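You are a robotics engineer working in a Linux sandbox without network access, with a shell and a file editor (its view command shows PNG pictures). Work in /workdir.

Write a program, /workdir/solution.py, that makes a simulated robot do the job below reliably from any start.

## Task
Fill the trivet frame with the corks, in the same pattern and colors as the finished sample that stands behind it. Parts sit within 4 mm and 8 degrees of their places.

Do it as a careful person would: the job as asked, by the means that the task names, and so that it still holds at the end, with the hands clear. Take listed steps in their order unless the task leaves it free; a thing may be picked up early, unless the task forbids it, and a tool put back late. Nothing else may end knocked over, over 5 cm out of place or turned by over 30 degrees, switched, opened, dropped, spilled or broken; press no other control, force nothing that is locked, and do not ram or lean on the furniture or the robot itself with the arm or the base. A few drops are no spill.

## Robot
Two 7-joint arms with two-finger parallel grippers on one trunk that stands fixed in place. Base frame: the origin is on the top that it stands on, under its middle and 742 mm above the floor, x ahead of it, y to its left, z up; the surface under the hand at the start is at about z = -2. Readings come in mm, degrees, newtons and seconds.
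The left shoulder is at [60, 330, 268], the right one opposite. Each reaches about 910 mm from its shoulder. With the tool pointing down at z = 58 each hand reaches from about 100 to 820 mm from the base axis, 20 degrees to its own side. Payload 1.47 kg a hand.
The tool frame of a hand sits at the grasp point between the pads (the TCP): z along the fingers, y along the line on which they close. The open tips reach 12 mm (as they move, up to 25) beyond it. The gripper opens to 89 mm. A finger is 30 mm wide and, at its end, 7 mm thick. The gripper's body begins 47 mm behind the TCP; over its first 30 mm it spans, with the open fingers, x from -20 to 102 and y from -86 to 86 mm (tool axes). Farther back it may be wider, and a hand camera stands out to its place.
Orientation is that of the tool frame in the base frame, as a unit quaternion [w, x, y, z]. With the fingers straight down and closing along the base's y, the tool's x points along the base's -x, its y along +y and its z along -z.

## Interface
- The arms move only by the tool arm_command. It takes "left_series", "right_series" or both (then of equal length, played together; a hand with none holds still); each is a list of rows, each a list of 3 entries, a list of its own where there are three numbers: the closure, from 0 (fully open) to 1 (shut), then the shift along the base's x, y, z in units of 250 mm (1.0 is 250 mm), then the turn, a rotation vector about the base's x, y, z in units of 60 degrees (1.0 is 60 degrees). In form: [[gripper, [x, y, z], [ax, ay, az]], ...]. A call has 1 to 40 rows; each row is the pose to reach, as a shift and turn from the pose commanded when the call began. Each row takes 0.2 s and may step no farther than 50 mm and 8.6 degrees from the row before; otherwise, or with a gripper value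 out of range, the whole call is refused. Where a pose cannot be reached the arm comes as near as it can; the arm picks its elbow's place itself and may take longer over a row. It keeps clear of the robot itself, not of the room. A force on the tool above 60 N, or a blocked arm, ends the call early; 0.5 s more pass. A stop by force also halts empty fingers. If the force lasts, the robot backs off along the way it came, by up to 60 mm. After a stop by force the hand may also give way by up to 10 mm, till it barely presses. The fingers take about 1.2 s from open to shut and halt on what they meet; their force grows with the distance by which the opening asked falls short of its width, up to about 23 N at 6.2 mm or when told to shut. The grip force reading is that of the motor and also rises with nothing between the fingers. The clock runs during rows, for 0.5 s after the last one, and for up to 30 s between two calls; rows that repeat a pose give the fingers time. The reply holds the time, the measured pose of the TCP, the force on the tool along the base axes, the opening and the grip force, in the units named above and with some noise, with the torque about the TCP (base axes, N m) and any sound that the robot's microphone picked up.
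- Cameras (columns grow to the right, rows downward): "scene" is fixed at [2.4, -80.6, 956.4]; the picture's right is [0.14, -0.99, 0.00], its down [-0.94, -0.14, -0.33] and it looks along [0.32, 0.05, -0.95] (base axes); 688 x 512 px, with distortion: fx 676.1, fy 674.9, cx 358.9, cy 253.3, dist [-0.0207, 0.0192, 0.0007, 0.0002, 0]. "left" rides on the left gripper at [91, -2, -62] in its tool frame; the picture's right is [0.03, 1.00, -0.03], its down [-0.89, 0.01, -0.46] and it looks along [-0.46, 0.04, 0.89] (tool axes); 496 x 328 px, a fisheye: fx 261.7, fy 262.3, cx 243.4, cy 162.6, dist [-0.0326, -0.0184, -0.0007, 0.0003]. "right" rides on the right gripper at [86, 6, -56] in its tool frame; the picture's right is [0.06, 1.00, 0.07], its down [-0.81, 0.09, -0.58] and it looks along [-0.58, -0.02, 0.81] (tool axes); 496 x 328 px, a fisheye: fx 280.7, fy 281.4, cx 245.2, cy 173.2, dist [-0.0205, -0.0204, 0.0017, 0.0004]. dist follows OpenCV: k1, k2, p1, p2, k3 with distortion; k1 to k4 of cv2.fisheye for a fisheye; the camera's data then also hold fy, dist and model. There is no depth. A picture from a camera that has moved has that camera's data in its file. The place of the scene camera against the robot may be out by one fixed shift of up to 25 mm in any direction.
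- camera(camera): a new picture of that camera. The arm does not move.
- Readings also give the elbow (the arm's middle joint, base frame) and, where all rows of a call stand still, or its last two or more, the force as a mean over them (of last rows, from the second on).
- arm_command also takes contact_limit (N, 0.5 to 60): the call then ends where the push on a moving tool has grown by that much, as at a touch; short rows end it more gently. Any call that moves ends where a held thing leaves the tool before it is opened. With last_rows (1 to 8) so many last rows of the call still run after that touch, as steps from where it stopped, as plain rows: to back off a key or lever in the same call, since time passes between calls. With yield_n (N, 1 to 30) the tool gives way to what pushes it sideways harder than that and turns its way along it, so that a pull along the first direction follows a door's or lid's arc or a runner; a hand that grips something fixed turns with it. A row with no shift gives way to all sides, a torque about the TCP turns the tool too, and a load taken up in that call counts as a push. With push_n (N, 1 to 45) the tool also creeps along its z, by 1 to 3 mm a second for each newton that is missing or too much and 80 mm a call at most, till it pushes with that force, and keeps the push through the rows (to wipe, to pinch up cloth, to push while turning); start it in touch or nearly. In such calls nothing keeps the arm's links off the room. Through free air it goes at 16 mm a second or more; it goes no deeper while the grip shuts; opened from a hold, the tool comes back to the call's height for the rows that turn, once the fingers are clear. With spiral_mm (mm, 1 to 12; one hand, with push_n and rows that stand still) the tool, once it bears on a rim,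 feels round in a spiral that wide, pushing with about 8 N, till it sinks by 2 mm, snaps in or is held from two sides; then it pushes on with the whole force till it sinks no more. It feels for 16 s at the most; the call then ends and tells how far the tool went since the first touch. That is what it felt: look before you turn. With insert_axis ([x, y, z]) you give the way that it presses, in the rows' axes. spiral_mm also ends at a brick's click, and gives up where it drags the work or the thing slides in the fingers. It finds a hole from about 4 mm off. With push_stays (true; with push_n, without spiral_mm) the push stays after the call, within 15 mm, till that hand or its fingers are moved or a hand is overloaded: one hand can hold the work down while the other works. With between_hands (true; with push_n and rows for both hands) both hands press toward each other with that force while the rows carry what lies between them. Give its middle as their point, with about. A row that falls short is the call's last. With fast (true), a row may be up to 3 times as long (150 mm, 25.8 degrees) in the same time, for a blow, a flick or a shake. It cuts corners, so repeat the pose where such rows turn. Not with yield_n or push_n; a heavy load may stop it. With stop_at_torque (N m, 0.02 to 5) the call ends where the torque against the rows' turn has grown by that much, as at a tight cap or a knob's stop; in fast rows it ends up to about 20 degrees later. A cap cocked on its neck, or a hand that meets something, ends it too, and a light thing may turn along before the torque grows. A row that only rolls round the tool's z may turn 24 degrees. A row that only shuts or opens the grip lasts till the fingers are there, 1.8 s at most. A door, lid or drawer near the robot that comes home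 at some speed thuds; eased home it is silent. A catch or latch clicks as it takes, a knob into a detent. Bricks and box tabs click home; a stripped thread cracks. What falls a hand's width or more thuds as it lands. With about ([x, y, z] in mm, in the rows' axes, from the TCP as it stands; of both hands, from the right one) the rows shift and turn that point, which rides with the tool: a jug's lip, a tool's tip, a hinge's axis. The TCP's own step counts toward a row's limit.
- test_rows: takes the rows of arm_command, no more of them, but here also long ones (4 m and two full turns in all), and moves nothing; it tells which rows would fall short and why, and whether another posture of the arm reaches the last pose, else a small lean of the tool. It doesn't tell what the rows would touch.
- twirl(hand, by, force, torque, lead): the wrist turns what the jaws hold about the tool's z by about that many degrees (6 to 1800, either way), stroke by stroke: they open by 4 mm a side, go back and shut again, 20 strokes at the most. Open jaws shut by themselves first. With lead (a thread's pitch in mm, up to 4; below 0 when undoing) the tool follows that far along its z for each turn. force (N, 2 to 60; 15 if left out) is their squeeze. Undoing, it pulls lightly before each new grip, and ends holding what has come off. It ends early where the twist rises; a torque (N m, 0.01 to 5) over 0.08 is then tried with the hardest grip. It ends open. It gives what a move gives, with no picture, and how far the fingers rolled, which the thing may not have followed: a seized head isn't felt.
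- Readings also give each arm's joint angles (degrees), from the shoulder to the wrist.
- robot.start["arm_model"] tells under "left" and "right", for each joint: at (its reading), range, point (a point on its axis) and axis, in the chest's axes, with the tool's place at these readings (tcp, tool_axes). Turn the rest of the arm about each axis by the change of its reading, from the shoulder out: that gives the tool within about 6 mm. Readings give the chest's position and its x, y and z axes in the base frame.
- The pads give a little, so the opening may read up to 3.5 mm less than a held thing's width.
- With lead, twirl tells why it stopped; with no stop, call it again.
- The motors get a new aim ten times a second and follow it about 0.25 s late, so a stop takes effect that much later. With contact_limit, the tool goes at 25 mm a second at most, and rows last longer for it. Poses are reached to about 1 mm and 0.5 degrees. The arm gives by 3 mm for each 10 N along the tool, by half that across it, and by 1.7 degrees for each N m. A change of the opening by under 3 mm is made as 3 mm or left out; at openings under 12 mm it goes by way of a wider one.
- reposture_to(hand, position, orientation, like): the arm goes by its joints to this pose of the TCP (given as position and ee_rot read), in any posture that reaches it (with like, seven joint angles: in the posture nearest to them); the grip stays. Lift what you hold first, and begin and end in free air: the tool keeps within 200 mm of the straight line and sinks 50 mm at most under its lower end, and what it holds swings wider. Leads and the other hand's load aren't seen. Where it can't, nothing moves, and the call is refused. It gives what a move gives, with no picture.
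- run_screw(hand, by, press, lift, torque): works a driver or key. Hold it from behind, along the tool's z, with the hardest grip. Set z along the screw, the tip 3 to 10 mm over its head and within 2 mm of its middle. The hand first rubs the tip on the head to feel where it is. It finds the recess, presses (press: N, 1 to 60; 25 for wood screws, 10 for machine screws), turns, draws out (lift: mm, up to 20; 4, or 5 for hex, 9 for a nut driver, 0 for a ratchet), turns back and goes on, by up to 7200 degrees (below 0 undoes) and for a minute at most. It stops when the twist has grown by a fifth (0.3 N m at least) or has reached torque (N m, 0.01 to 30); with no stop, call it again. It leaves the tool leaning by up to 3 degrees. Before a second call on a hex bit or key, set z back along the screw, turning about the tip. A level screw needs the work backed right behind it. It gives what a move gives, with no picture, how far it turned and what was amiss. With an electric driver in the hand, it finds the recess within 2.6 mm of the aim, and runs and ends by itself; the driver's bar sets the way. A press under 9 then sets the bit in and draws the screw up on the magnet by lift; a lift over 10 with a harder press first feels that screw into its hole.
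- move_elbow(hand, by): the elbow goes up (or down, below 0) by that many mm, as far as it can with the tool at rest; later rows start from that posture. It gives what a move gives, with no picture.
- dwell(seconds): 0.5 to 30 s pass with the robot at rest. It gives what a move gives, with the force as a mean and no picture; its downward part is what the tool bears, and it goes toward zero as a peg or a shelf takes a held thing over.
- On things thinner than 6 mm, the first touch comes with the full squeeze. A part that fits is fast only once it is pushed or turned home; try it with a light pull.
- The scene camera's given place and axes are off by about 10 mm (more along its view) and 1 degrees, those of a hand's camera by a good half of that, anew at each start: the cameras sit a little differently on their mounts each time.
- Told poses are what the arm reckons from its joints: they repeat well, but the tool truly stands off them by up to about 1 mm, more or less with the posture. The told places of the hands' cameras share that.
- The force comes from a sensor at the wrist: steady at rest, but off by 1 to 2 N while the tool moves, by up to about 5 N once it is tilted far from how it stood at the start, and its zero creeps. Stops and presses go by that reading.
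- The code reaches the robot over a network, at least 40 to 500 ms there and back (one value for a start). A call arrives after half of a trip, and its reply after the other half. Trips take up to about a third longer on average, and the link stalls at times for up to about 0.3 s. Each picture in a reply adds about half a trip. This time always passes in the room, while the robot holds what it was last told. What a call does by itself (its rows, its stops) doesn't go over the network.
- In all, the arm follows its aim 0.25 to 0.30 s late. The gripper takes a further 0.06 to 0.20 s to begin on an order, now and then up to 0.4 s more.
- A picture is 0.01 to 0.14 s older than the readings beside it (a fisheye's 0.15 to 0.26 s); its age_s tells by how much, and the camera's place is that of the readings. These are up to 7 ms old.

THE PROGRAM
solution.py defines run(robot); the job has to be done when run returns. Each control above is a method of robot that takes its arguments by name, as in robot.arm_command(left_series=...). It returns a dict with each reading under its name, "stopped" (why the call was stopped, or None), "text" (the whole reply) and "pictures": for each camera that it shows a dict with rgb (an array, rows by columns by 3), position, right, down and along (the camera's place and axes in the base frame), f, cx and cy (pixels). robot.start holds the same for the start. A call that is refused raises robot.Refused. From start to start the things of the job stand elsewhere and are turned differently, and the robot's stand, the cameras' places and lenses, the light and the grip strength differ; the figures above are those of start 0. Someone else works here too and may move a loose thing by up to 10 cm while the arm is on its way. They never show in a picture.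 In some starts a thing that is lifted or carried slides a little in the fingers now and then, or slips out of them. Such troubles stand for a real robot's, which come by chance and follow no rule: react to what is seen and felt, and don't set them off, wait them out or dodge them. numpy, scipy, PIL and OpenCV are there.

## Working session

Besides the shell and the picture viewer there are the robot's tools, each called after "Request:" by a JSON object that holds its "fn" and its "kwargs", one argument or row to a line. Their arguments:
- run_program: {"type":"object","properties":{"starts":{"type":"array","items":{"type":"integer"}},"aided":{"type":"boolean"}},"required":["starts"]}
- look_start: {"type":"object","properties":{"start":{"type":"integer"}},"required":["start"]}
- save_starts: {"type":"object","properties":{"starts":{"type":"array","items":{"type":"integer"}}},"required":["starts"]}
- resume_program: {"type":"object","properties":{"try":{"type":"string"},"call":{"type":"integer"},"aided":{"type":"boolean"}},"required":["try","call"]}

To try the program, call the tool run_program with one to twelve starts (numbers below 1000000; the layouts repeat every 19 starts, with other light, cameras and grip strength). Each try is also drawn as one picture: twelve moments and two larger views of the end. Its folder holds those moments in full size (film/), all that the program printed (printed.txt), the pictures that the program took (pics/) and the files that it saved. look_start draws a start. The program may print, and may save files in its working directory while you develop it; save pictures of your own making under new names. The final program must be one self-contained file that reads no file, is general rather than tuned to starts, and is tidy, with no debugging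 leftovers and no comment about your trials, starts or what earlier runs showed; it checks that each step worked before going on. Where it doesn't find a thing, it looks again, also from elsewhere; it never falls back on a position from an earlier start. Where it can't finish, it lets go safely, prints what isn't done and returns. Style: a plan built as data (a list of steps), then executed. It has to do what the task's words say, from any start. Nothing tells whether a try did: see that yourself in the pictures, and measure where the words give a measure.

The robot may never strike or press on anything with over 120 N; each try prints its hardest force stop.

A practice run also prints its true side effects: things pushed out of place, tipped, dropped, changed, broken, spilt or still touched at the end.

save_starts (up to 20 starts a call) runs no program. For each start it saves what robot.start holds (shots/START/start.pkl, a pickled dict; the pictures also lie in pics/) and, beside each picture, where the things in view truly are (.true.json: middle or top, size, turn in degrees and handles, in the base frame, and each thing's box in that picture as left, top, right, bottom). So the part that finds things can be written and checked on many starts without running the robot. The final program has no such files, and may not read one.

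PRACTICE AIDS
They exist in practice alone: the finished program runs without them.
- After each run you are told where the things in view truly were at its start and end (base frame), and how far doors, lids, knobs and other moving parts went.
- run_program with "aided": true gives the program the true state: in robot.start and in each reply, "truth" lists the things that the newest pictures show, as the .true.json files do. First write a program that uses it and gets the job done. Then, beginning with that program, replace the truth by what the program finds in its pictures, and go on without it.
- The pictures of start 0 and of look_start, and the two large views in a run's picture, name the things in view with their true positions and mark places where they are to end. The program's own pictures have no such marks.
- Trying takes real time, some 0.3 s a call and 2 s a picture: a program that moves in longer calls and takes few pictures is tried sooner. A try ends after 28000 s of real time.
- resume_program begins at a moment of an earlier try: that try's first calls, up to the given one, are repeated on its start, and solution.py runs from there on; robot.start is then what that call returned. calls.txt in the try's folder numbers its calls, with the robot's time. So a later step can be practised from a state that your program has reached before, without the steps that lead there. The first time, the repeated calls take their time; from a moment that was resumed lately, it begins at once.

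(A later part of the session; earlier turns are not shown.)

```bash
cd /workdir && cat dev/src/g_cell.py dev/src/h_look.py
```

```text
# ---------------------------------------------------------------- moving about the table

PARK_HEIGHT = 520.0
TALLEST_THING = 325.0
OVER_THE_KIT = 37.0
LEEWAY = 70.0
MAST = np.array([55.0, 0.0, 0.0])


class Bench:
    """What is known of the table, and how the arms get about over it."""

    def __init__(self, robot):
        self.fence = np.full(len(DIRECTIONS), -1000.0)  # encloses the ground on which nothing tall stands
        self.arms = [Arm(robot, side, self.fence) for side in ("left", "right")]
        self.out = list(self.arms)
        self.frame = self.sample = self.grip = None
        self.table = 0.0
        self.slots, self.filled, self.tries = [], set(), Counter()
        self.loose, self.vacated, self.failures = [], [], []

    @contextmanager
    def attempt(self, pose):
        """Remember the pose if what is done there fails, so that another is preferred next time."""
        try:
            yield
        except Setback:
            self.failures.append(pose)
            raise

    def failures_near(self, place):
        return sum(distance(pose.position[:2], place[:2]) < 20 for pose in self.failures)

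    def open_slots(self):
        return [slot for slot in self.slots if slot not in self.filled]

    def strays(self):
        """The corks that lie in or on the frame without being in a slot, the highest first."""
        return sorted((cork for cork in self.loose if self.frame.covers(cork.position)),
                      key=lambda cork: -cork.position[2])

    def fence_in(self, points):
        self.fence[:] = np.maximum(self.fence, (points.reshape(-1, 3) @ DIRECTIONS.T).max(0))

    def beyond_fence(self, points):
        return float(np.max(points @ DIRECTIONS.T - self.fence, initial=0.0))

    def arms_for(self, place):
        """The arms, first the one that has this place most nearly at an easy distance."""
        return sorted(self.arms, key=lambda arm: abs(distance(place[:2], arm.shoulder[:2]) - 350) - 150 * (arm in self.out))

    def obstacles(self, near, but=None):
        """Points on the corks and on the frame around a place."""
        corks = [cork for cork in [*self.loose, *map(self.frame.cork_in, self.filled)]
                 if cork is not but and distance(cork.position, near) < 80]
        ground = near + lattice(np.arange(-45, 45, 1.5), np.arange(-45, 45, 1.5)).reshape(-1, 3)
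        ground[:, 2] = self.frame.top(ground)
        return np.vstack([ground[ground[:, 2] > self.frame.position[2]], *[cork.surface() for cork in corks]])

    def skyline(self, points):
        """The height of the tall things under these points."""
        top = np.full(points.shape[:-1], self.table + OVER_THE_KIT)
        for foot, radius, height in [(MAST, 80, 130), (0 * MAST, 60, 900)] + [(arm.shoulder, 70, 350) for arm in self.arms]:
            top[np.linalg.norm((points - foot)[..., :2], axis=-1) < radius] = height
        if self.sample:
            return np.maximum(top, self.sample.top(points, 12.0))
        if self.frame:
            return np.maximum(top, np.where(points[..., 0] > self.frame.position[0] + 130, 200.0, top))
        return top

    def body_headroom(self, pose, opening):
        points = placed(pose, hand_outline(opening))
        return float(np.min(points[:, 2] - self.skyline(points)))

    def headroom(self, pose, opening):
        """How far the hand, with its cork if it holds one, stays over everything below it."""
        reach = tip_reach(opening) + 18.0 * bool(self.grip)
        tips = placed(pose, lattice([-15, 15], [-opening / 2 - 7, opening / 2 + 7], reach))
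        highest = max([cork.position[2] + 15 for cork in self.loose], default=self.table)
        return min(self.body_headroom(pose, opening), np.min(tips[..., 2] - np.maximum(self.skyline(tips), highest)))

    def exposure(self, pose, opening):
        """How far the hand sticks out over ground on which something tall may stand."""
        points = placed(pose, np.vstack([hand_outline(opening), tip_reach(opening) * Z]))
        return self.beyond_fence(points[points[:, 2] < self.table + TALLEST_THING])

    def park(self, arm):
        """Fold an arm up, high over its own side."""
        if arm not in self.out:
            return
        side = np.sign(arm.shoulder[1])
        aside = max(side * arm.shoulder[1], side * self.frame.position[1] + 200 if self.frame else 0)
        goal = Pose(np.array([arm.shoulder[0] + 260, side * aside, PARK_HEIGHT]), pointing_down(0.0))
        self.go(arm, goal)
        self.out.remove(arm)

    def travel(self, arm, goal):
        """Take a hand to a pose, with the other arm out of its way."""
        for other in self.arms:
            if other is not arm:
                self.park(other)
        self.out = [arm]
        self.go(arm, goal)

    def go(self, arm, goal):
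        """Take the lowest clear way to a pose; a cork is carried at a gentle pace."""
        ends = arm.aim, goal
        needed = min(12.0, *[self.headroom(pose, arm.opening) for pose in ends]) - 3
        allowed = max(LEEWAY, *[self.exposure(pose, arm.opening) for pose in ends]) + 10

        def clear(path):
            return all(self.headroom(pose, arm.opening) >= needed and self.exposure(pose, arm.opening) <= allowed
                       for pose in path)

        def require(arrived):
            if not arrived:
                raise Setback(f"the {arm.side} arm was stopped on its way")

        straight = line(*ends, 20.0)
        if len(straight) <= 2 and clear(straight) and arm.follow(arm.joints, straight) is not None:
            return require(arm.play(straight))
        lowest = min(pose.position[2] for pose in ends)
        for rise in (0, 20, 45, 80, 130, 200, 280):
            start, end = (shifted(pose, max(0, lowest + rise - pose.position[2]) * Z) for pose in ends)
            up, down = (line(a, b, 20.0) if apart(a, b) > 0.01 else [] for a, b in ((arm.aim, start), (end, goal)))
            first, last = arm.follow(arm.joints, up), arm.posture(end)
            if first is None or last is None or arm.follow(last, down) is None:
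                continue
            for lag in (1, 3, 0.4) if self.grip else ():
                arc = [start, *arm.arc(first, last, lag), end]
                path = up + [pose for a, b in zip(arc, arc[1:]) for pose in line(a, b, 30.0)] + down
                if clear(arc) and arm.follow(arm.joints, path) is not None:
                    return require(arm.play(path))
            if clear([start, *arm.arc(first, last), end]):
                return require(arm.play(up) and arm.swing(end, last) and arm.play(down))
        raise Setback(f"the {arm.side} arm has no clear way there")

    def look_at(self, arm, target, yaws, gap):
        """A picture of target from gap away, with the camera on the side of one of the yaws; or None."""
        sideways = unit(np.cross(Z, target - arm.shoulder))
        for yaw, lean in itertools.product(yaws, (0, 10, 20, 30, -15, -30, 40)):
            pose = backed(Pose(target, turn(lean * sideways) @ pointing_down(yaw)), gap)
            safe = self.headroom(pose, arm.opening) > 12 and self.exposure(pose, arm.opening) <= LEEWAY
            if safe and arm.posture(pose) is not None:
                try:
                    self.travel(arm, pose)
                except Setback as setback:
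                    print(setback)
                    return None
                return arm.look()
        return None


# ---------------------------------------------------------------- finding things

OVERVIEW_GAP = 350.0
ANY_SCALE = np.arange(0.84, 1.17, 0.04)
SUPPORTED = 0.65

Patch = namedtuple("Patch", "position rotation length width fullness")


def best_frame(view, guesses, filled=(), corks=()):
    """The best supported fit to these guesses, or None."""
    fits = [fit_frame(view, guess, filled, corks) for guess in guesses]
    return max((fit for fit in fits if fit.support > SUPPORTED), key=lambda fit: fit.support, default=None)


def adopt_frame(bench, frame):
    bench.frame = replace(frame, rotation=turn(frame.yaw * Z))
    bench.fence_in(frame.at(lattice([-FRAME_HALF, FRAME_HALF], [-FRAME_HALF, FRAME_HALF])))


def find_frame(bench):
    """Look down from high up, from one place after the other, until the empty frame shows."""
    for x, y, yaw in [(400, 60, 0), (400, -100, 0), (330, 200, 0), (350, 0, 180), (500, 250, 0), (500, -250, 0)]:
        target = np.array([x, y, 0.0])
        view = bench.look_at(bench.arms_for(target)[0], target, [yaw], OVERVIEW_GAP)
        frame = view and best_frame(view, spot_frame(view, target + FLOOR_HEIGHT * Z, 280, ANY_SCALE))
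        if frame:
            return adopt_frame(bench, frame)
    raise Setback("the frame was not found")


def calibrate(bench, arm):
    """Find how a hand's camera sits, by looking at the frame from all sides and then feeling its rim."""
    for _ in range(4):
        arm.set_fingers(FULL_OPENING)
        views, sightings = [], []
        for roll, gap in [(-120, 150), (-120, 80), (0, 150), (0, 90), (120, 80), (120, 150)]:
            middle = bench.frame.position
            view = bench.look_at(arm, middle, heading(middle - arm.shoulder) + roll + np.array([0, 30, -30]), gap)
            seen = view and best_frame(view, spot_frame(view, middle, 110, ANY_SCALE))
            if seen:
                views.append(view)
                sightings.append(fit_frame(view, turned_like(seen, bench.frame.yaw), stiffness=np.zeros(6)))
                if distance(seen.position[:2], middle[:2]) > 30:
                    adopt_frame(bench, sightings[-1])
                    views, sightings = views[-1:], sightings[-1:]
        if len(views) >= 4:
            mount, frame, disagreement = solve_mount(views, sightings)
            if disagreement < 2.0 and feel_height(bench, arm, mount, frame):
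                return face_long_rails(bench, views, sightings)
        print(f"the {arm.side} camera's sightings of the frame disagree; looking again")
    raise Setback(f"the {arm.side} camera could not be calibrated")


def feel_height(bench, arm, mount, frame):
    """Settle the one thing that looking leaves open, the camera's height, by a light touch of the rim."""
    adopt_frame(bench, frame)
    arm.set_fingers(CORK_LENGTH * frame.scale)
    touches = [Pose(frame.at((FRAME_HALF - 6) * out + RIM_HEIGHT * Z) + tip_reach(arm.opening) * Z,
                    pointing_down(heading(frame.rotation @ -out))) for out in (X, Y, -X, -Y)]
    touches = [pose for pose in touches
               if bench.body_headroom(pose, arm.opening) > 10 and arm.can_go(backed(pose, 60), pose)]
    touch = min(touches, key=lambda pose: apart(pose, arm.aim), default=None)
    if touch is None:
        return False
    bench.travel(arm, backed(touch, 60))
    if not arm.move(backed(touch, 25), guard=2.0) or arm.move(backed(touch, -25), 1.3, guard=2.0):
        return False
    error = touch.position[2] - arm.pose.position[2]
    arm.move(backed(arm.aim, 60))
    view = arm.look()
    mount = mount - np.r_[error * Z @ view.camera.rotation, 0, 0, 0]
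    frame = replace(frame, position=frame.position - error * Z)
    seen = best_frame(View(view.picture, mount, view.tool, view.opening), [frame])
    if not seen or distance(seen.position, frame.position) > 5:
        return False
    arm.mount, bench.table = mount, frame.table
    adopt_frame(bench, frame)
    return True


def face_long_rails(bench, views, sightings):
    """Describe the frame with its long rails along y, as those of the sample are."""
    evidence = [value for view, frame in zip(views, sightings) for value in long_rail_evidence(view, frame)]
    if abs(sum(evidence)) > 0.02 * len(evidence):
        yaw = wrap(bench.frame.yaw + 90 * (sum(evidence) > 0), 180)
    else:
        yaw = 0.0
    adopt_frame(bench, turned_like(bench.frame, yaw))


def sight_frame(bench, view, held=()):
    """Bring the frame's place up to date from a picture. False if it does not show there."""
    guess = replace(bench.frame, position=bench.frame.position + (bench.table - bench.frame.table) * Z)
    corks = [*bench.loose, *held]
    frame = fit_frame(view, guess, bench.filled, corks, stiffness=(2, 2, 5, 100, 100, 2))
    if frame.support < 0.45 or apart(frame, guess) > 4:
        spots = spot_frame(view, guess.position, 130, [guess.scale], guess.yaw, bench.filled)
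        frame = best_frame(view, [frame] + spots, bench.filled, corks)
    if frame is None or abs(frame.table - bench.table) > 0.025 * distance(view.camera.position, frame.position):
        return False
    adopt_frame(bench, frame)
    return True


def read_pattern(bench):
    """Read the colours and directions off the sample and lay out the frame's slots after them."""
    for aside, arm in itertools.product((0, 120, -120), bench.arms_for(bench.frame.position)):
        guess = bench.frame.position + (260, aside, 0)
        for short in (140, 120, 70):
            view = bench.look_at(arm, guess * FLAT + (-short, 0, bench.table), [180, 160, 200], OVERVIEW_GAP)
            found = view and read_sample(view, bench.frame)
            if found and found.pattern:
                bench.sample = found
                bench.slots = [Slot(cell, half, *kind) for cell, kind in found.pattern.items() for half in (-1, 1)]
                return
            guess = found.position if found else guess
    raise Setback("the sample's pattern could not be read")


def note_corks(bench, view, expected=()):
    """Bring the corks beside the frame up to date; those that should show but do not become less likely."""
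    def wanted(places):
        beside = ~bench.frame.covers(places) & np.isinf(bench.sample.top(places))
        return beside & (np.linalg.norm(places - bench.frame.position, axis=-1) < 650)

    def credible(cork):
        height = cork.position[2] - bench.table
        on_board = height > 14 and bench.beyond_fence(cork.position) < 10
        return wanted(cork.position) and height > 3 and (on_board or cork.likeness > 7.2 or stands_out(view, cork))

    found = find_corks(view, bench.table + 16 * bench.frame.scale, bench.frame.scale, wanted)
    found = list(filter(credible, found + [fit_cork([view], cork) for cork in expected]))
    older = [cork for cork in bench.loose if cork not in expected]
    for cork in older:
        sight = view.camera.position - cork.position
        in_sight = np.linalg.norm(sight) < min(260, 1.4 * sight[2]) and view.shows(cork.surface(), found).all()
        cork.likeness = min(cork.likeness, CERTAIN) - 0.7 * bool(in_sight and wanted(cork.position))
    bench.loose = distinct(found + older, [view])
    for cork in bench.loose:
        if cork.likeness > CERTAIN:
            bench.fence_in(cork.surface())


def flat_patches(bench, views):
    """The rectangles (middle, long direction, length, width) of what lies flat and has the kit's colours."""
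    step = 5.0
    ground = lattice(np.arange(-40, 800, step), bench.frame.position[1] + np.arange(-620, 620, step), bench.table + 10)
    shown = np.array([view.shows(ground) for view in views])
    coloured = np.array([kit_coloured(view.colours(ground)) for view in views]) & shown
    flat = (coloured.sum(0) > 0.7 * shown.sum(0)) & ~bench.frame.covers(ground, 12) & np.isinf(bench.sample.top(ground, 8))
    labels, count = ndimage.label(ndimage.binary_opening(flat))
    patches = []
    for label in range(1, count + 1):
        points = ground[labels == label]
        middle, sides, yaw = cv2.minAreaRect(points[:, :2].astype(np.float32))
        length, width = max(sides) + step, min(sides) + step
        if length < 380:
            patches.append(Patch(np.append(middle, points[0, 2]), turn((yaw + 90 * (sides[1] > sides[0])) * Z),
                                 length, width, len(points) * step ** 2 / (length * width)))
    return sorted(patches, key=lambda patch: distance(patch.position, bench.frame.position))


def corks_missing(bench):
    """Whether the open slots need more corks of a colour than are known to lie about."""
    return any(sum(slot.stained == stained for slot in bench.open_slots())
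               > sum(cork.stained == stained for cork in bench.loose) for stained in (False, True))


def survey(bench):
    """Find the loose corks: first from high up, then close by over everything flat that may hold some."""
    views = []
    for arm in bench.arms_for(bench.frame.position):
        arm.set_fingers(FULL_OPENING)
        y = bench.frame.position[1] + 170 * np.sign(arm.shoulder[1])
        for x, yaws in [(340, [180, 160, 200]), (470, [0])]:
            views += filter(None, [bench.look_at(arm, np.array([x, y, bench.table]), yaws, OVERVIEW_GAP)])
    patches = flat_patches(bench, views)
    boards = [patch for patch in patches if patch.width > 100 and patch.fullness > 0.75][:2]
    for board in boards:
        bench.fence_in(placed(board, lattice([-0.5, 0.5], [-0.5, 0.5]) * (board.length, board.width, 0)))
    for view in views:
        note_corks(bench, view)
    debug("boards", [(p.position, round(p.length), round(p.width), round(p.fullness, 2)) for p in boards], len(patches))
    for patch in boards + [patch for patch in patches if patch.width <= 100]:
        if patch.width <= 100 and not corks_missing(bench):
            break
        count = int(patch.length / 100) + 1
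        for place in (np.arange(count) + 0.5) / count - 0.5:
            look_closely(bench, placed(patch, place * patch.length * X), heading(patch.rotation[:, 0]) + 180 * (place > 0))
    debug("corks", sum(not c.stained for c in bench.loose), sum(c.stained for c in bench.loose))


def look_closely(bench, target, yaw):
    for gap in (125, 200, OVERVIEW_GAP):
        arm = min(bench.arms, key=lambda arm: distance(arm.shoulder, target))
        view = bench.look_at(arm, target, yaw + np.array([0, 180, 90, -90]), gap)
        if view:
            return note_corks(bench, view)


def lies_in(bench, cork, slot):
    """Whether a cork lies flat in a slot and leaves room for its partner."""
    meant = bench.frame.cork_in(slot)
    outward = slot.half * bench.frame.rotation @ (X if slot.along_y else Y)
    along, out, up = np.array([meant.axis, outward, Z]) @ (cork.position - meant.position)
    return (cork.stained == slot.stained and angle_between(cork.axis, meant.axis) < 6
            and abs(along) < 2.5 and -2.2 < out < 3.5 and abs(up) < 3.4)


def view_frame(bench):
    """Two pictures of the whole frame from opposite sides, which also bring its place up to date."""
    for gap, swing in [(130, 0), (130, 40), (OVERVIEW_GAP, 0), (130, -40), (160, 20)]:
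        middle, views, places = bench.frame.position, [], []
        arm = bench.arms_for(middle)[0]
        arm.set_fingers(FULL_OPENING)
        yaws = heading(middle - arm.shoulder) + swing + np.array([-80, 80])
        for yaw in sorted(yaws, key=lambda yaw: abs(wrap(yaw - heading(arm.aim.rotation[:, 0])))):
            view = bench.look_at(arm, middle, yaw + np.array([0, 25, -25]), gap)
            if view and sight_frame(bench, view):
                views.append(view)
                places.append(bench.frame.position)
        if len(views) == 2 and gap < OVERVIEW_GAP and distance(*places) < 3 and distance(places[0], middle) < 30:
            adopt_frame(bench, replace(bench.frame, position=np.mean(places, axis=0)))
            return views
    raise Setback("the frame does not show")


def corks_in_frame(bench, views):
    """The corks in and on the frame; the higher one lies, the less is hidden and the better it has to show."""
    frame = bench.frame
    guesses = [cork for view in views for height in (14, 28)
               for cork in find_corks(view, frame.at(height * Z)[2], frame.scale, frame.covers)]
    found = [fit_cork(views, guess, (2.0, 2.0, 4.0, 6.0, 7.0)) for guess in [*map(frame.cork_in, bench.slots), *guesses]]
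    for cork in found:
        raised = cork.position[2] - frame.at(CORK_RADIUS * Z)[2]
        cork.likeness += 1.2 if any(lies_in(bench, cork, slot) for slot in bench.slots) else -abs(raised) / 20
    return distinct([cork for cork in found if frame.covers(cork.position)
                     and cork.position[2] > frame.at(7 * Z)[2]], views)


def inspect(bench):
    """See which slots hold their corks; whatever else lies in or on the frame counts as loose."""
    views = view_frame(bench)
    found = corks_in_frame(bench, views)
    bench.filled = {slot for slot in bench.slots if any(lies_in(bench, cork, slot) for cork in found)}
    bench.loose = [cork for cork in bench.loose if not bench.frame.covers(cork.position)]
    for view in views if bench.open_slots() else ():
        note_corks(bench, view)
    bench.loose += [cork for cork in found if not any(lies_in(bench, cork, slot) for slot in bench.filled)]
    debug("inspect", len(bench.filled), "weakest", np.array([c.likeness for c in found[-3:]]), "strays", [(seen_from(bench.frame, c.position), c.axis @ bench.frame.rotation, round(c.likeness, 1)) for c in bench.strays()], round(bench.frame.support, 2))
```

```bash
cd /workdir && cat dev/src/i_hand.py dev/src/j_job.py; cat dev/build.sh dev/rec.py dev/rep.sh
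```

```text
# ---------------------------------------------------------------- handling corks

GRIP_DEPTH = 7.0
HOVER = 52.0
LEANS = (0, 10, -10, 20, -20, 30, -30, 40, -40)
HIGHEST_FALL = 7.0

Grip = namedtuple("Grip", "arm cork pose width opening by_ends")


def hand_rotation(closing_line, lean):
    """Fingers as nearly down as they can be while closing along this line, then leant about it."""
    camera_side = unit(np.cross(Z, closing_line))
    return np.array([camera_side, closing_line, np.cross(camera_side, closing_line)]).T @ turn(lean * Y)


def awkwardness(bench, arm, pose, opening):
    """A cost for working in this pose: leaning, sticking out, being far from the last pose or having failed."""
    if bench.body_headroom(pose, opening) < 3:
        return np.inf
    lean = angle_between(pose.rotation[:, 2], Z)
    roll = abs(wrap(heading(pose.position - arm.shoulder) - heading(pose.rotation[:, 0])))
    failed = 1.5 * bench.failures_near(pose.position) + sum(4.0 * (apart(pose, other) < 12) for other in bench.failures)
    crowding = max(220 - distance(pose.position[:2], other.shoulder[:2]) for other in bench.arms if other is not arm)
    excess = np.maximum(0.0, [bench.exposure(pose, opening) - 45, roll - 140, crowding])
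    return lean / 8 + np.sum(excess / (8, 20, 12)) + apart(pose, arm.aim) / 200 + failed


def grips(bench, arm, cork, by_ends):
    """The ways in which the fingers get at a cork, by its ends or its sides, each with a cost."""
    upright = abs(cork.axis[2]) > 0.7
    if by_ends and upright:
        return
    level = unit(cork.axis * (1, 1, abs(cork.axis[2]) > 0.07))
    lines = [level] if by_ends else DIRECTIONS[:12:2] if upright else [unit(np.cross(Z, level))]
    width = (CORK_LENGTH if by_ends else 2 * CORK_RADIUS) * cork.scale
    depth = tip_reach(width) + (CORK_RADIUS * cork.scale - GRIP_DEPTH if by_ends else -3.0)
    obstacles = bench.obstacles(cork.position, but=cork)
    for closing_line, sense, lean in itertools.product(lines, (1, -1), LEANS[-4:] if upright else LEANS):
        rotation = hand_rotation(sense * closing_line, lean)
        centred = Pose(cork.position - depth * rotation[:, 2], rotation)
        cost = awkwardness(bench, arm, centred, width + 12)
        for shift, spare in itertools.product((0, 5, -5), (12, 6)) if cost < np.inf else ():
            pose = shifted(centred, shift * rotation[:, 0])
            lowest = placed(pose, lattice([-15, 15], [0], tip_reach(width)))[..., 2].min()
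            room = min(finger_clearance(pose, width, width + spare, obstacles),
                       lowest - cork.position[2] + CORK_RADIUS * cork.scale)
            if room > 0.5:
                yield (cost + abs(shift) / 4 + (12 - spare) / 4 + max(0.0, 3 - room),
                       Grip(arm, cork, pose, width, width + spare, by_ends))


def best_grip(options):
    """The cheapest of these grips that the arm can reach, or None."""
    for _, grip in sorted(options, key=lambda option: option[0]):
        if grip.arm.can_go(backed(grip.pose, HOVER), grip.pose):
            return grip
    return None


def best_pose(arm, options):
    """Of these pairs of a cost and a pose, the cheapest pose to which the arm can come down, or None."""
    for cost, pose in sorted(options, key=lambda option: option[0]):
        if cost < np.inf and arm.can_go(shifted(pose, 45 * Z), pose):
            return pose
    return None


def review_grip(bench, planned):
    """From right over a cork, see exactly how it lies now and suit the grip to that."""
    note_corks(bench, planned.arm.look(), [planned.cork])
    corks = [cork for cork in bench.loose if cork.likeness > CERTAIN and cork.stained == planned.cork.stained
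             and distance(cork.position, planned.cork.position) < 15]
    return best_grip((cost, grip) for cork in corks for cost, grip in grips(bench, planned.arm, cork, planned.by_ends)
                     if apart(grip.pose, planned.pose) < 35)


def pick(bench, planned):
    """Take a cork up. False, with nothing touched, if it does not lie as expected."""
    arm = planned.arm
    with bench.attempt(planned.pose):
        arm.set_fingers(planned.opening)
        bench.travel(arm, backed(planned.pose, HOVER))
        grip = planned if planned.cork in bench.strays() else review_grip(bench, planned)
        if grip is None:
            debug("not as expected", planned.cork.position, round(planned.cork.likeness, 1))
            bench.failures.append(planned.pose)
            return False
        debug("pick", arm.side, grip.cork.position, round(grip.cork.likeness, 1), "z", grip.pose.rotation[:, 2], grip.by_ends, seen_from(grip.pose, grip.cork.position), round(grip.opening))
        arm.set_fingers(grip.opening)
        if not (arm.move(backed(grip.pose, 22), guard=3.0) and arm.move(grip.pose, 2.0, guard=2.5)):
            raise Setback("the fingers met something on their way down")
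        arm.set_fingers(grip.width - 8)
        if abs(arm.width - grip.width) > 3.5:
            arm.set_fingers(grip.opening)
            raise Setback("the fingers did not close on the cork as expected")
    bench.grip = grip
    bench.loose.remove(grip.cork)
    on_board = 15 < grip.cork.position[2] - bench.table < 24 and not bench.frame.covers(grip.cork.position, 30)
    if on_board and abs(grip.cork.axis[2]) < 0.07:
        bench.vacated.append(grip.cork)
    if not arm.play(line(arm.aim, shifted(grip.pose, 14 * Z), 7.0) + line(shifted(grip.pose, 14 * Z), backed(grip.pose, 36), 9.0)):
        raise Setback("the cork did not come up")
    return True


def release_pose(bench, arm, slot, held):
    """The best pose for letting go, into a slot, a cork held at this place in the tool frame; or None."""
    meant = bench.frame.cork_in(slot)
    length, obstacles = CORK_LENGTH * meant.scale, bench.obstacles(meant.position)
    options = []
    for sense, lean in itertools.product((1, -1), (0, 7, -7, 14, -14, 21, -21, 28, -28)):
        rotation = hand_rotation(sense * meant.axis, lean)
        for fall in np.arange(0.3, HIGHEST_FALL + max(0, tip_reach(length) + 4 - held[2]), 0.5):
            pose = Pose(meant.position + fall * Z - rotation @ held, rotation)
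            if finger_clearance(pose, length - 2, length + 4, obstacles) > 0.5:
                options.append((fall + awkwardness(bench, arm, pose, length), pose))
                break
    return best_pose(arm, options)


def see_held(bench, view, held):
    """The cork between the fingers; it may have slid from held, its place in the tool frame."""
    guess = replace(bench.grip.cork, position=placed(view.tool, held), axis=view.tool.rotation[:, 1])
    fits = [fit_cork([view], guess, (1.0, slide, slide, 2.0, 2.0)) for slide in (2.0, 6.0)]
    cork = max(fits, key=lambda fit: fit.likeness)
    if cork.likeness < LIKELY or not holding(bench):
        raise Setback("the cork does not show between the fingers")
    return cork


def holding(bench):
    return bench.grip is not None and bench.grip.arm.width > bench.grip.width - 4


def line_up(bench, slot, held, goal):
    """Bring the cork over its slot, as one picture of both shows them. Gives held and goal anew."""
    arm = bench.grip.arm
    for _ in range(4):
        bench.travel(arm, shifted(goal, 30 * Z))
        view = arm.look()
        cork = see_held(bench, view, held)
        if not sight_frame(bench, view, [cork]) and not bench.failures_near(goal.position):
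            raise Setback("the frame does not show where it was")
        held, before = seen_from(view.tool, cork.position), goal
        goal = release_pose(bench, arm, slot, held)
        if goal is None:
            break
        debug("seat", slot[:2], "held", held, round(cork.likeness, 1), "frame", bench.frame.position, round(bench.frame.yaw, 1), round(bench.frame.support, 2), "off", seen_from(arm.pose, goal.position), "z", goal.rotation[:, 2])
        if apart(goal, before) < 15:
            return held, goal
    raise Setback("the cork cannot be brought over its slot")


def seat(bench, slot, goal):
    """Lower the held cork into a slot, feeling lengthwise for the way in, and let it go."""
    arm, held = bench.grip.arm, seen_from(bench.grip.pose, bench.grip.cork.position)
    with bench.attempt(goal):
        for lengthwise in (0.0, 0.0, 1.2, -1.2, 0.0):
            held, goal = line_up(bench, slot, held, goal)
            seated = bench.frame.cork_in(slot).position[2]
            fall = placed(goal, held)[2] - seated
            arrived = lower(arm, shifted(goal, lengthwise * goal.rotation[:, 1]), max(16 - fall, 5))
            height = placed(arm.pose, held)[2] - seated
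            debug("  down", arrived, "height", round(height, 1), "off", seen_from(arm.pose, goal.position))
            if not holding(bench):
                raise Setback("the cork slipped out")
            if arrived or height < 5.5 or (lengthwise and height > 15):
                break
        if height > 15:
            raise Setback("something is in the way over the slot")
    let_go(bench)


def lower(arm, goal, pause):
    """Go down to a pose until a touch; at the height pause over it, make up for the joints' slack."""
    above = shifted(goal, pause * Z)
    if not arm.move(above, 4.0, guard=2.5):
        return False
    return arm.move(shifted(goal, (above.position - arm.pose.position) * FLAT), 1.5, guard=2.0)


def let_go(bench):
    arm = bench.grip.arm
    arm.set_fingers(bench.grip.width + 4)
    bench.grip = None
    arm.move(backed(arm.aim, 20), 4.0)
    arm.opening = FULL_OPENING
    arm.move(shifted(arm.aim, 30 * Z))


def lay_aside(bench, for_arms=()):
    """Put the held cork down where another has lain, within reach of one of these arms if any are named."""
    grip, arm = bench.grip, bench.grip.arm
    held, held_axis = seen_from(grip.pose, grip.cork.position), grip.cork.axis @ grip.pose.rotation
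    options = []
    for place in bench.vacated:
        if bench.frame.covers(place.position, 30) or any(distance(cork.position, place.position) < 40 for cork in bench.loose):
            continue
        if for_arms and not any(best_grip(grips(bench, other, place, True)) for other in for_arms):
            continue
        obstacles = bench.obstacles(place.position)
        closing_line = unit(place.axis * FLAT if grip.by_ends else np.cross(Z, place.axis))
        for sense, lean in itertools.product((1, -1), LEANS):
            rotation = hand_rotation(sense * closing_line, lean)
            slope = abs(rotation[2] @ held_axis)
            pose = Pose(place.position + slope * CORK_LENGTH / 2 * Z - rotation @ held, rotation)
            if finger_clearance(pose, grip.width, grip.width + 4, obstacles) > 1:
                options.append((30 * slope + awkwardness(bench, arm, pose, grip.width), pose))
    pose = best_pose(arm, options)
    if pose is None:
        raise Setback("there is no place to lay the cork aside")
    with bench.attempt(pose):
        bench.travel(arm, shifted(pose, 35 * Z))
        lower(arm, pose, 8.0)
        if not holding(bench) or arm.pose.position[2] > pose.position[2] + 8:
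            raise Setback("the cork could not be laid aside")
    let_go(bench)
    note_corks(bench, arm.look())


def roll(bench, cork, start, end):
    """Roll a cork under the flat of the fingertips; it goes half as far as they do."""
    opening = 12.0
    height = cork.position[2] + CORK_RADIUS * cork.scale + tip_reach(opening)
    poses = [Pose(start * FLAT + height * Z, hand_rotation(sense * unit(cork.axis * FLAT), 0)) for sense in (1, -1)]
    for arm in bench.arms_for(start):
        pose = best_pose(arm, [(awkwardness(bench, arm, pose, opening), pose) for pose in poses])
        if pose is not None and arm.can_go(pose, shifted(pose, (end - start) * FLAT)):
            break
    else:
        raise Setback("neither arm can reach the cork to roll it")
    arm.set_fingers(opening)
    bench.travel(arm, backed(pose, 40))
    touched = not (arm.move(backed(pose, 12), guard=2.5) and arm.move(backed(pose, -4), 1.2, guard=2.0))
    debug("roll", arm.side, touched, seen_from(pose, arm.pose.position), end - start)
    if touched:
        arm.wipe(shifted(arm.aim, (end - start) * FLAT), 2.5)
    debug("  end", seen_from(pose, arm.pose.position))
    arm.move(backed(arm.aim, 40), 5.0)


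# ---------------------------------------------------------------- the job

SPARE_ROUNDS = 14
DETOUR = 8.0

Step = namedtuple("Step", "purpose action arguments tries", defaults=[(), 1])


def choose_cork(bench, stained, able):
    """The best grip on a loose cork of this colour; one by its ends and by an able arm is preferred."""
    def options(arm, by_ends):
        return [(cost + 4 * max(0.0, CERTAIN - cork.likeness) + DETOUR * (not by_ends or arm not in able), grip)
                for cork in bench.loose if cork.stained == stained and np.sign(arm.shoulder[1]) * cork.position[1] > -260
                for cost, grip in grips(bench, arm, cork, by_ends)]

    direct = [option for arm in able for option in options(arm, True)]
    return (best_grip(option for option in direct if option[0] < DETOUR)
            or best_grip(direct + [option for arm in bench.arms for by_ends in (False, True)
                                   if not by_ends or arm not in able for option in options(arm, by_ends)]))


def fetch(bench, stained, able):
    """Have one of the able arms take a cork by its ends; one that cannot be taken so is first laid ready."""
    for _ in range(5):
        grip = choose_cork(bench, stained, able)
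        if not grip:
            survey(bench)
            grip = choose_cork(bench, stained, able)
        if not grip:
            break
        if pick(bench, grip):
            if grip.by_ends and grip.arm in able:
                return
            lay_aside(bench, able)
    raise Setback("no fitting cork can be taken")


def fill(bench, slot):
    """Fetch a cork, lay it in a slot and see that it lies there."""
    bench.tries[slot] += 1
    scale = bench.frame.scale
    held = (tip_reach(CORK_LENGTH * scale) + CORK_RADIUS * scale - GRIP_DEPTH) * Z
    able = [arm for arm in bench.arms if release_pose(bench, arm, slot, held)]
    if not able:
        raise Setback("neither arm can reach the slot")
    fetch(bench, slot.stained, able)
    grip = bench.grip
    goal = release_pose(bench, grip.arm, slot, seen_from(bench.grip.pose, bench.grip.cork.position))
    seat(bench, slot, goal or release_pose(bench, grip.arm, slot, held))
    view = grip.arm.look()
    sight_frame(bench, view, [bench.frame.cork_in(slot)])
    cork = fit_cork([view], bench.frame.cork_in(slot), (1.5, 2.0, 3.0, 4.0, 7.0))
    debug("  check", (cork.position - bench.frame.cork_in(slot).position) @ bench.frame.rotation, round(angle_between(cork.axis, bench.frame.cork_in(slot).axis), 1), round(cork.likeness, 1), round(bench.frame.support, 2))
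    if cork.likeness < LIKELY or not lies_in(bench, cork, slot):
        raise Setback("the cork is not seen to lie in its slot")
    bench.filled.add(slot)


def put_right(bench, cork):
    """Roll a stray cork into its slot if it is nearly there; else take it out, or roll it to where that can be done."""
    earlier = bench.failures_near(cork.position)
    bench.failures.append(Pose(cork.position, np.eye(3)))
    homes = [home.position for home in map(bench.frame.cork_in, bench.open_slots())
             if home.stained == cork.stained and angle_between(home.axis, cork.axis) < 22
             and distance(home.position, cork.position) < 14 and cork.position[2] < home.position[2] + 8]
    grip = best_grip(option for arm in bench.arms for by_ends in (True, False) for option in grips(bench, arm, cork, by_ends))
    if homes and earlier % 4 < 2:
        home = min(homes, key=lambda home: distance(home, cork.position))
        roll(bench, cork, 2 * cork.position - home, home)
    elif grip:
        pick(bench, grip)
        lay_aside(bench)
    else:
        way = min((bench.frame.at(PITCH * np.append(cell, 0)) * FLAT - cork.position * FLAT for cell in CELLS), key=np.linalg.norm)
        roll(bench, cork, cork.position, cork.position + 2 * np.clip(way, -CORK_RADIUS, CORK_RADIUS))


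def free_hand(bench):
    """After a setback: come up from the work and put back whatever is still held."""
    for arm in bench.out:
        arm.move(shifted(arm.aim, 35 * Z * (bench.headroom(arm.aim, arm.opening) < 0)), 8.0)
    if holding(bench):
        lay_aside(bench)
    bench.grip = None


def set_down(bench):
    """As a last resort, lower a held cork until it touches something and let it go there."""
    if holding(bench):
        arm = bench.grip.arm
        arm.move(shifted(arm.aim, (bench.table + 36 - arm.aim.position[2]) * Z), 3.0, guard=2.5)
        let_go(bench)
    bench.grip = None


def withdrawal(bench):
    return [Step(f"fold the {arm.side} arm away", Bench.park, (arm,), 3) for arm in bench.arms]


def preparation(bench):
    return [*withdrawal(bench),
            Step("find the frame", find_frame, tries=2),
            *[Step(f"calibrate the {arm.side} camera", calibrate, (arm,), 2) for arm in bench.arms],
            Step("read the sample", read_pattern, tries=2),
            Step("find the corks", survey, tries=2)]


def remaining_work(bench):
    """The steps that are left, as far as is known: plain corks first, slots that gave trouble last."""
    def order(slot):
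        middle = bench.frame.at(PITCH * np.append(slot.cell, 0))
        return bench.tries[slot] // 6, slot.stained, min(distance(middle, arm.shoulder) for arm in bench.arms), slot

    if bench.strays() and bench.open_slots():
        return [Step("put a stray cork right", put_right, (bench.strays()[0],))]
    return [Step(f"fill {describe(slot)}", fill, (slot,)) for slot in sorted(bench.open_slots(), key=order)]


def describe(slot):
    return f"{'stained' if slot.stained else 'plain'} slot {'AB'[slot.half > 0]} of cell {slot.cell}"


RELEASE = [Step("free the hand", free_hand, tries=3)]
LAST_RESORT = [Step("set the cork down", set_down, tries=2)]
REVIEW = [Step("inspect the frame", inspect, tries=2)]


def execute(bench, plan):
    """Carry out the steps in order. False as soon as one has failed in all its tries."""
    for step in plan:
        print(step.purpose)
        for _ in range(step.tries):
            try:
                step.action(bench, *step.arguments)
                break
            except Setback as setback:
                print(f"  {setback}")
        else:
            return False
    return True


def run(robot):
    bench = Bench(robot)
    going = execute(bench, preparation(bench))
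    most, spare = 0, SPARE_ROUNDS
    while going and spare and bench.open_slots():
        if not execute(bench, remaining_work(bench)) and not execute(bench, RELEASE):
            execute(bench, LAST_RESORT)
        going = execute(bench, REVIEW)
        most, spare = max(most, len(bench.filled)), SPARE_ROUNDS if len(bench.filled) > most else spare - 1
    execute(bench, withdrawal(bench))
    if not bench.slots:
        print("Not done: no cork has been laid in the frame.")
    elif bench.open_slots():
        print("Not done:", ", ".join(map(describe, bench.open_slots())))
    else:
        print("Done: the frame is filled like the sample." if going else "Not done: the last inspection of the frame.")


#!/bin/sh
cd /workdir; cat dev/src/*.py "$@" > solution.py; python -m pyflakes solution.py 2>/dev/null; python -c "import ast;ast.parse(open('/workdir/solution.py').read())"


class _Rec:
    def __init__(s, robot):
        s._r = robot; s.start = robot.start; s.Refused = robot.Refused; s.log = [('start', {}, dict(robot.start))]
    def __getattr__(s, name):
        def call(**kw):
            try: r = getattr(s._r, name)(**kw)
            except s.Refused as e:
                s.log.append((name, kw, str(e))); print('  #REFUSED', name, e); raise
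            s.log.append((name, kw, dict(r)))
            extra = [l[:150] for l in r.get('text', '').split('\n') if not l.startswith(('t:', 'left', 'right', 'chest', 'taken', 'pictures', 'hardest', 'stops so', 'head')) and 'as much as was asked' not in l]
            if extra: print('  #', name, extra)
            for h in ('left', 'right'):
                if h + '_elbow' in r and (r[h + '_elbow'][2] < 380 or r[h + '_elbow'][0] < -100): print('  # elbow', h, r[h + '_elbow'])
            return r
        return call
_run = run
_views = []
_look = Arm.look
_init = Bench.__init__
def _keep(self, robot):
    global _bench
    _bench = self; _init(self, robot)
Bench.__init__ = _keep
def _state():
    b = _bench; f = b.frame; s = b.sample; ck = lambda cs: [(c.position, c.axis, c.scale, c.stained, c.likeness) for c in cs]
    return dict(frame=f and (f.position, f.rotation, f.scale), sample=s and (s.position, s.yaw, s.scale, s.pattern), table=b.table, fence=b.fence, slots=[tuple(x) for x in b.slots], filled=[tuple(x) for x in b.filled],
                loose=ck(b.loose), vacated=ck(b.vacated), mounts=[a.mount for a in b.arms], holding=bool(b.grip))
def _logged(self):
    import sys
    v = _look(self); f = sys._getframe(1)
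    if f.f_code.co_name == 'look_at': f = f.f_back
    _views.append(dict(call=len(self.robot.log) - 1, side=self.side, mount=self.mount.copy(), tool=tuple(self.pose), opening=self.width, tag=f.f_code.co_name, state=_state())); return v
Arm.look = _logged
def debug(*a): print('   ', *a)
def run(robot):
    import pickle, traceback, builtins
    rec = _Rec(robot)
    np.set_printoptions(precision=1, suppress=True, linewidth=200, legacy='1.25')
    globals()['print'] = lambda *a: builtins.print(f'[{len(rec.log) - 1}]', *a)
    try: _run(rec)
    except Exception: builtins.print(traceback.format_exc())
    finally:
        print('cpu', round(time.process_time()))
        pickle.dump((rec.log, _views), open('log.pkl', 'wb')); builtins.print('\n' * 3000)
#!/bin/sh
# brief report of runs: only the unusual lines
for d in /workdir/runs/$1*; do echo "== $(basename $d)"; grep -v '^$' $d/printed.txt | grep -v '\] fold\|\] find the\|\] calibrate\|\] read the\|\] fill \|  pick\|  seat\|  down\|  check\|\] free the\|\] inspect the\|\] put a' | sed 's/array//g; s/; the commanded pose is now the measured one//' | cut -c1-${2:-170} | uniq | head -${3:-30}; done
```

```bash
cd /workdir && dev/rep.sh 014_start73 200 60; ls runs/014_start73; cat dev/h.py dev/ed.py dev/pics.py dev/call.py
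```

```text
== 014_start73
[60]     boards [(([302.1, 424.5,   3.9]), 252, 151, 0.94), (([ 376.4, -116.4,    3.9]), 234, 161, 0.94)] 19
[74]     corks 10 8
[189]   # arm_command ['stopped in row 14 (left hand): the held thing left the tool']
[189]   the left arm was stopped on its way
[195]     inspect 7 weakest [9.2 8.9 8.6] strays [] 0.94
[214]     not as expected [ 297.6 -431.9    9.7] 5.5
[225]     boards [(([301.6, 424.4,   3.9]), 252, 151, 0.94), (([ 376.6, -116.2,    3.9]), 235, 161, 0.94)] 18
[239]     corks 3 8
[242]     not as expected [452.9 254.7   8.3] 6.2
[244]   # elbow right [217.8, -102.2, 375.9]
[246]   # elbow right [220.9, -100.0, 366.9]
[247]   # elbow right [222.0, -98.1, 359.0]
[248]   # elbow right [222.0, -98.1, 359.0]
[249]   # elbow right [220.2, -101.9, 371.9]
[272]   # elbow right [222.1, -105.9, 376.9]
[274]   # elbow right [224.0, -103.0, 367.9]
[275]   # elbow right [223.0, -97.8, 359.1]
[276]   # elbow right [223.0, -97.8, 359.1]
[277]   # elbow right [220.9, -103.1, 374.1]
[278]   # elbow right [220.9, -103.1, 374.1]
[279]   # elbow right [223.1, -100.0, 363.0]
[280]   # elbow right [224.0, -99.0, 361.0]
[281]   # elbow right [224.0, -99.0, 361.0]
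[282]   # elbow right [221.9, -102.0, 368.9]
[283]   # elbow right [219.9, -105.1, 378.0]
[284]   no fitting cork can be taken
[285]   # elbow right [219.9, -105.1, 378.0]
[291]     inspect 8 weakest [8.9 8.4 6.8] strays [] 0.99
[451]     inspect 18 weakest [8.1 8.1 7. ] strays [] 0.87
[452] Done: the frame is filled like the sample.
[452] cpu 112
calls.txt
film
film.png
log.pkl
pics
printed.txt
solution.py
import glob,pickle,json,time,sys,os
exec(''.join(open(f).read() for f in sorted(glob.glob('/workdir/dev/src/*.py'))))
np.set_printoptions(precision=2,suppress=True,linewidth=200)
def load(d):
    log,vs=pickle.load(open(d+'/log.pkl','rb')); out=[]
    for v in vs:
        r=log[v['call']][2]; w=View(r['pictures'][v['side']],v['mount'],Pose(*v['tool']),v['opening']); w.tag=v['tag']; w.side=v['side']; w.truth=r.get('truth'); w.call=v['call']; w.extra=v; out.append(w)
    return log,out
def sheet(ims,name,cols=4,z=1):
    ims=[cv2.resize(np.clip(i,0,255).astype(np.uint8),None,fx=z,fy=z,interpolation=cv2.INTER_CUBIC) for i in ims]
    while len(ims)%cols: ims.append(0*ims[0])
    cv2.imwrite(name,np.vstack([np.hstack(ims[i:i+cols]) for i in range(0,len(ims),cols)])[...,::-1])
def dots(im,px,c=(0,255,0),z=1):
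    for p in px.reshape(-1,2):
        x,y=np.round((p+.5)*z-.5).astype(int)
        if 0<=x<im.shape[1] and 0<=y<im.shape[0]: im[y,x]=c
    return im
def label(im,t,p=(3,12),c=(0,255,0)): cv2.putText(im,str(t),tuple(int(x) for x in p),0,.4,c,1); return im
def unproject(v,px,z):
    p=v.picture; K=np.array([[p['f'],0,p['cx']],[0,p['fy'],p['cy']],[0,0,1]]); px=np.array(px,float).reshape(-1,1,2)
    u=(cv2.fisheye.undistortPoints(px,K,np.array(p['dist'])) if p.get('model')=='fisheye' else cv2.undistortPoints(px,K,np.array(p['dist'])))[:,0]
    r=np.c_[u,np.ones(len(u))]@v.camera.rotation.T
    return v.camera.position+r*((z-v.camera.position[2])/r[:,2:])
def dataset():
    out=[]
    for d in pickle.load(open('/workdir/dev/set.pkl','rb')):
        v=View(d['picture'],d['mount'],Pose(*d['tool']),d['opening']); v.run=d['run'][9:]; v.side=d['side']; v.tag=d['tag']; v.frame=Frame(*d['frame'])
        T=list(d['truth'])
        for t in d['seen']:
            if 'cork' in t['name'] and min(distance(np.array(t['centre']),np.array(k['centre'])) for k in T)>5: T.append(t)
        v.truth=T; out.append(v)
    return out
def draw(im,v,c,col=(0,255,0),z=1):
    px=v.project(cork_strokes(v.camera.position,c.position[None],c.axis[None],c.scale,9))[0,:6]
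    for p in px: cv2.polylines(im,[np.round(((p+.5)*z-.5)*16).astype(np.int32)],False,col,1,cv2.LINE_AA,4)
    return im
class FakeRobot:
    def __init__(s,n=0): s.start=pickle.load(open(f'/workdir/shots/{n}/start.pkl','rb'))
def restore(log,v):
    class R: start=dict(log[0][2])
    last=[r for n,k,r in log[:v.call] if isinstance(r,dict) and 'left_position' in r][-1]; R.start.update({k:x for k,x in last.items() if k.startswith(('left','right'))})
    b=Bench(R); s=v.extra['state']; b.frame=s['frame'] and Frame(*s['frame']); b.sample=s['sample'] and Sample(*s['sample']); b.table=s['table']; b.fence[:]=s['fence']
    b.slots=[Slot(*x) for x in s['slots']]; b.filled={Slot(*x) for x in s['filled']}; b.loose=[Cork(*x) for x in s['loose']]; b.vacated=[Cork(*x) for x in s['vacated']]
    for a,m in zip(b.arms,s['mounts']): a.mount=m; a.opening=a.width
    b.out=[a for a in b.arms if a.side==v.side]
    return b
debug=print
import re
def sub(f,a,b,n=1):
    p='/workdir/dev/src/'+f+'.py'; s=open(p).read(); assert s.count(a)>=1,(f,a); assert n==0 or s.count(a)==n,(f,a,s.count(a)); open(p,'w').write(s.replace(a,b))
def cut(f,a,b,new):
    "replace from marker a up to (not including) marker b (None: end)"
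    p='/workdir/dev/src/'+f+'.py'; s=open(p).read(); i=s.index(a); j=s.index(b,i+1) if b else len(s); open(p,'w').write(s[:i]+new+s[j:])
exec(open('/workdir/dev/h.py').read())
# usage: pics.py run zoom cols call call ...
log,vs=load('runs/'+sys.argv[1]); z=float(sys.argv[2]); cols=int(sys.argv[3]); ims=[]
for c in sys.argv[4:]:
    v=min(vs,key=lambda v:abs(v.call-int(c))); im=np.clip(v.rgb,0,255).astype(np.uint8).copy(); label(im,f'{v.call} {v.tag}'); ims.append(im)
sheet(ims,'/workdir/o.png',cols,z)
exec(open('/workdir/dev/h.py').read())
# usage: call.py run side call...
log,vs=load('runs/'+sys.argv[1]); h=sys.argv[2]
for c in sys.argv[3:]:
    n,k,r=log[int(c)]
    if isinstance(r,str): print(c,n,{a:np.array(b) for a,b in k.items()},r); continue
    rows=k.get(h+'_series')
    print(c,n,(len(rows),np.array(rows[-1][1])*250,np.array(rows[-1][2])*60) if rows else np.array(k.get('position',[])),k.get('contact_limit',''),'->',r.get(h+'_position'),r.get(h+'_joint angles'),r.get(h+'_contact_force'),r.get(h+'_width'),[l[-110:] for l in r['text'].split('\n') if 'asked' in l or 'short' in l or 'reach' in l or 'stopped' in l])
```

```bash
cd /workdir && dev/rep.sh 014_start70 200 20; dev/rep.sh 014_start72 200 20; dev/rep.sh 014_start79 200 30
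```

```text
== 014_start70
[60]     boards [(([ 223.7, -131.5,    0.7]), 229, 146, 0.93), (([375.2, 303. ,   0.7]), 275, 155, 0.94)] 14
[74]     corks 10 10
[392]   the frame does not show where it was
[405]     inspect 16 weakest [6.7 6.4 6.3] strays [(([ -0.6, -55.5,  10.2]), ([ 1.,  0., -0.]), 6.9)] 0.98
[409]     roll left True [-0.  -0.1 -0.9] [ 0.1 -6.6  1. ]
[410]       end [-6.4  0.8 -1. ]
[416]     inspect 17 weakest [6.9 6.1 6.1] strays [] 0.93
[435]     inspect 18 weakest [6.7 6.3 6.3] strays [] 1.0
[436] Done: the frame is filled like the sample.
[436] cpu 112
== 014_start72
[56]     boards [(([320.8, 106.4,   2.9]), 273, 151, 0.93), (([ 267.6, -299.9,    2.9]), 235, 153, 0.94)] 20
[69]     corks 10 9
[338]   the frame does not show where it was
[351]     inspect 16 weakest [7.1 6.4 6.2] strays [] 1.0
[385]     inspect 18 weakest [6.9 6.4 6.2] strays [] 1.0
[386] Done: the frame is filled like the sample.
[386] cpu 97
== 014_start79
[22] the left camera's sightings of the frame disagree; looking again
[76]     boards [(([217.3, 221. ,   9.3]), 280, 155, 0.94), (([ 388. , -243. ,    9.3]), 229, 164, 0.94)] 17
[89]     corks 10 9
[104]   the cork is not seen to lie in its slot
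[109]     inspect 1 weakest [10.7] strays [] 0.95
[157]   the left arm has no clear way there
[163]     inspect 4 weakest [8.1 7.4 6.3] strays [] 0.92
[362]   # arm_command ['stopped in row 11 (right hand): the held thing left the tool']
[362]   the right arm was stopped on its way
[368]     inspect 14 weakest [8.8 8.3 8. ] strays [] 0.95
[386]     not as expected [ 297.  -253.8   18.1] 6.2
[448]     inspect 18 weakest [7.9 7.3 7.3] strays [] 0.88
[449] Done: the frame is filled like the sample.
[449] cpu 125
```

```bash
cd /workdir && grep -v '^$' runs/014_start73/printed.txt | sed -n '/^\[17[0-9]\]/,/^\[31[0-9]\]/p' | grep -v elbow | sed 's/array//g' | cut -c1-200; python dev/pics.py 014_start73 1 3 193 195 214 242 252 284
```

```text
[175]     seat ((1, -1), -1) held [-0.4 -0.1 26.7] 10.9 frame [314.4 195.4   5. ] -50.6 0.85 off [-0.1 -0.7 30.4] z [ 0.  0. -1.]
[177]       down False height 0.7 off [-0.4  0.4  0.4]
[181]       check [ 0.3  0.6 -0.2] 0.8 11.0 0.88
[181] fill plain slot B of cell (1, -1)
[184]     pick left [402.4 409.   12.2] 11.4 z [ 0.  0. -1.] True [ 0.   0.  27.4] 56
[189]   # arm_command ['stopped in row 14 (left hand): the held thing left the tool; the commanded pose is now the measured one']
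[189]   the left arm was stopped on its way
[189] free the hand
[190] inspect the frame
[195]     inspect 7 weakest [9.2 8.9 8.6] strays [] 0.94
[195] fill plain slot B of cell (1, -1)
[198]     pick left [197.  440.9  11. ] 11.1 z [-0.3 -0.1 -0.9] True [-0.   0.  27.4] 56
[204]     seat ((1, -1), 1) held [ 0.4  0.3 27.5] 11.0 frame [314.6 195.2   4.8] -50.7 0.84 off [-3.3 -0.1 29.8] z [-0.1  0.1 -1. ]
[206]       down True height 2.9 off [ 0.  -0.   0.1]
[210]       check [ 1.4  0.6 -0.4] 1.2 10.0 0.93
[210] fill plain slot A of cell (1, 1)
[214]     not as expected [ 297.6 -431.9    9.7] 5.5
[225]     boards [(([301.6, 424.4,   3.9]), 252, 151, 0.94), (([ 376.6, -116.2,    3.9]), 235, 161, 0.94)] 18
[239]     corks 3 8
[242]     not as expected [452.9 254.7   8.3] 6.2
[245]     pick right [453.5 250.9   9.4] 9.4 z [ 0.  0. -1.] False [ 0.  0. 22.] 33
[259]     pick right [458.7 250.2   5.8] 8.7 z [ 0.2 -0.  -1. ] False [-0.  0. 22.] 33
[273]     pick right [451.8 250.7   9. ] 9.5 z [ 0.  0. -1.] False [ 0.  0. 22.] 33
[284]   no fitting cork can be taken
[284] free the hand
[285] inspect the frame
[291]     inspect 8 weakest [8.9 8.4 6.8] strays [] 0.99
[291] fill plain slot A of cell (1, 1)
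[294]     pick left [454.9 249.6   3.5] 12.6 z [-0.  -0.5 -0.9] True [ 0.  -0.  27.4] 56
[300]     seat ((1, 1), -1) held [ 0.  -0.3 27.6] 10.8 frame [314.7 194.9   4.7] -50.8 0.85 off [ 0.1  0.3 30.2] z [ 0.  0. -1.]
[302]       down True height 0.3 off [-0.1 -0.2 -0. ]
[306]       check [-0.9 -0.2 -0.4] 0.4 11.2 0.89
[306] fill plain slot B of cell (1, 1)
[311]     pick left [558.8 365.3   3. ] 12.7 z [ 0.1  0.3 -0.9] True [ 0.   0.  27.4] 56
```

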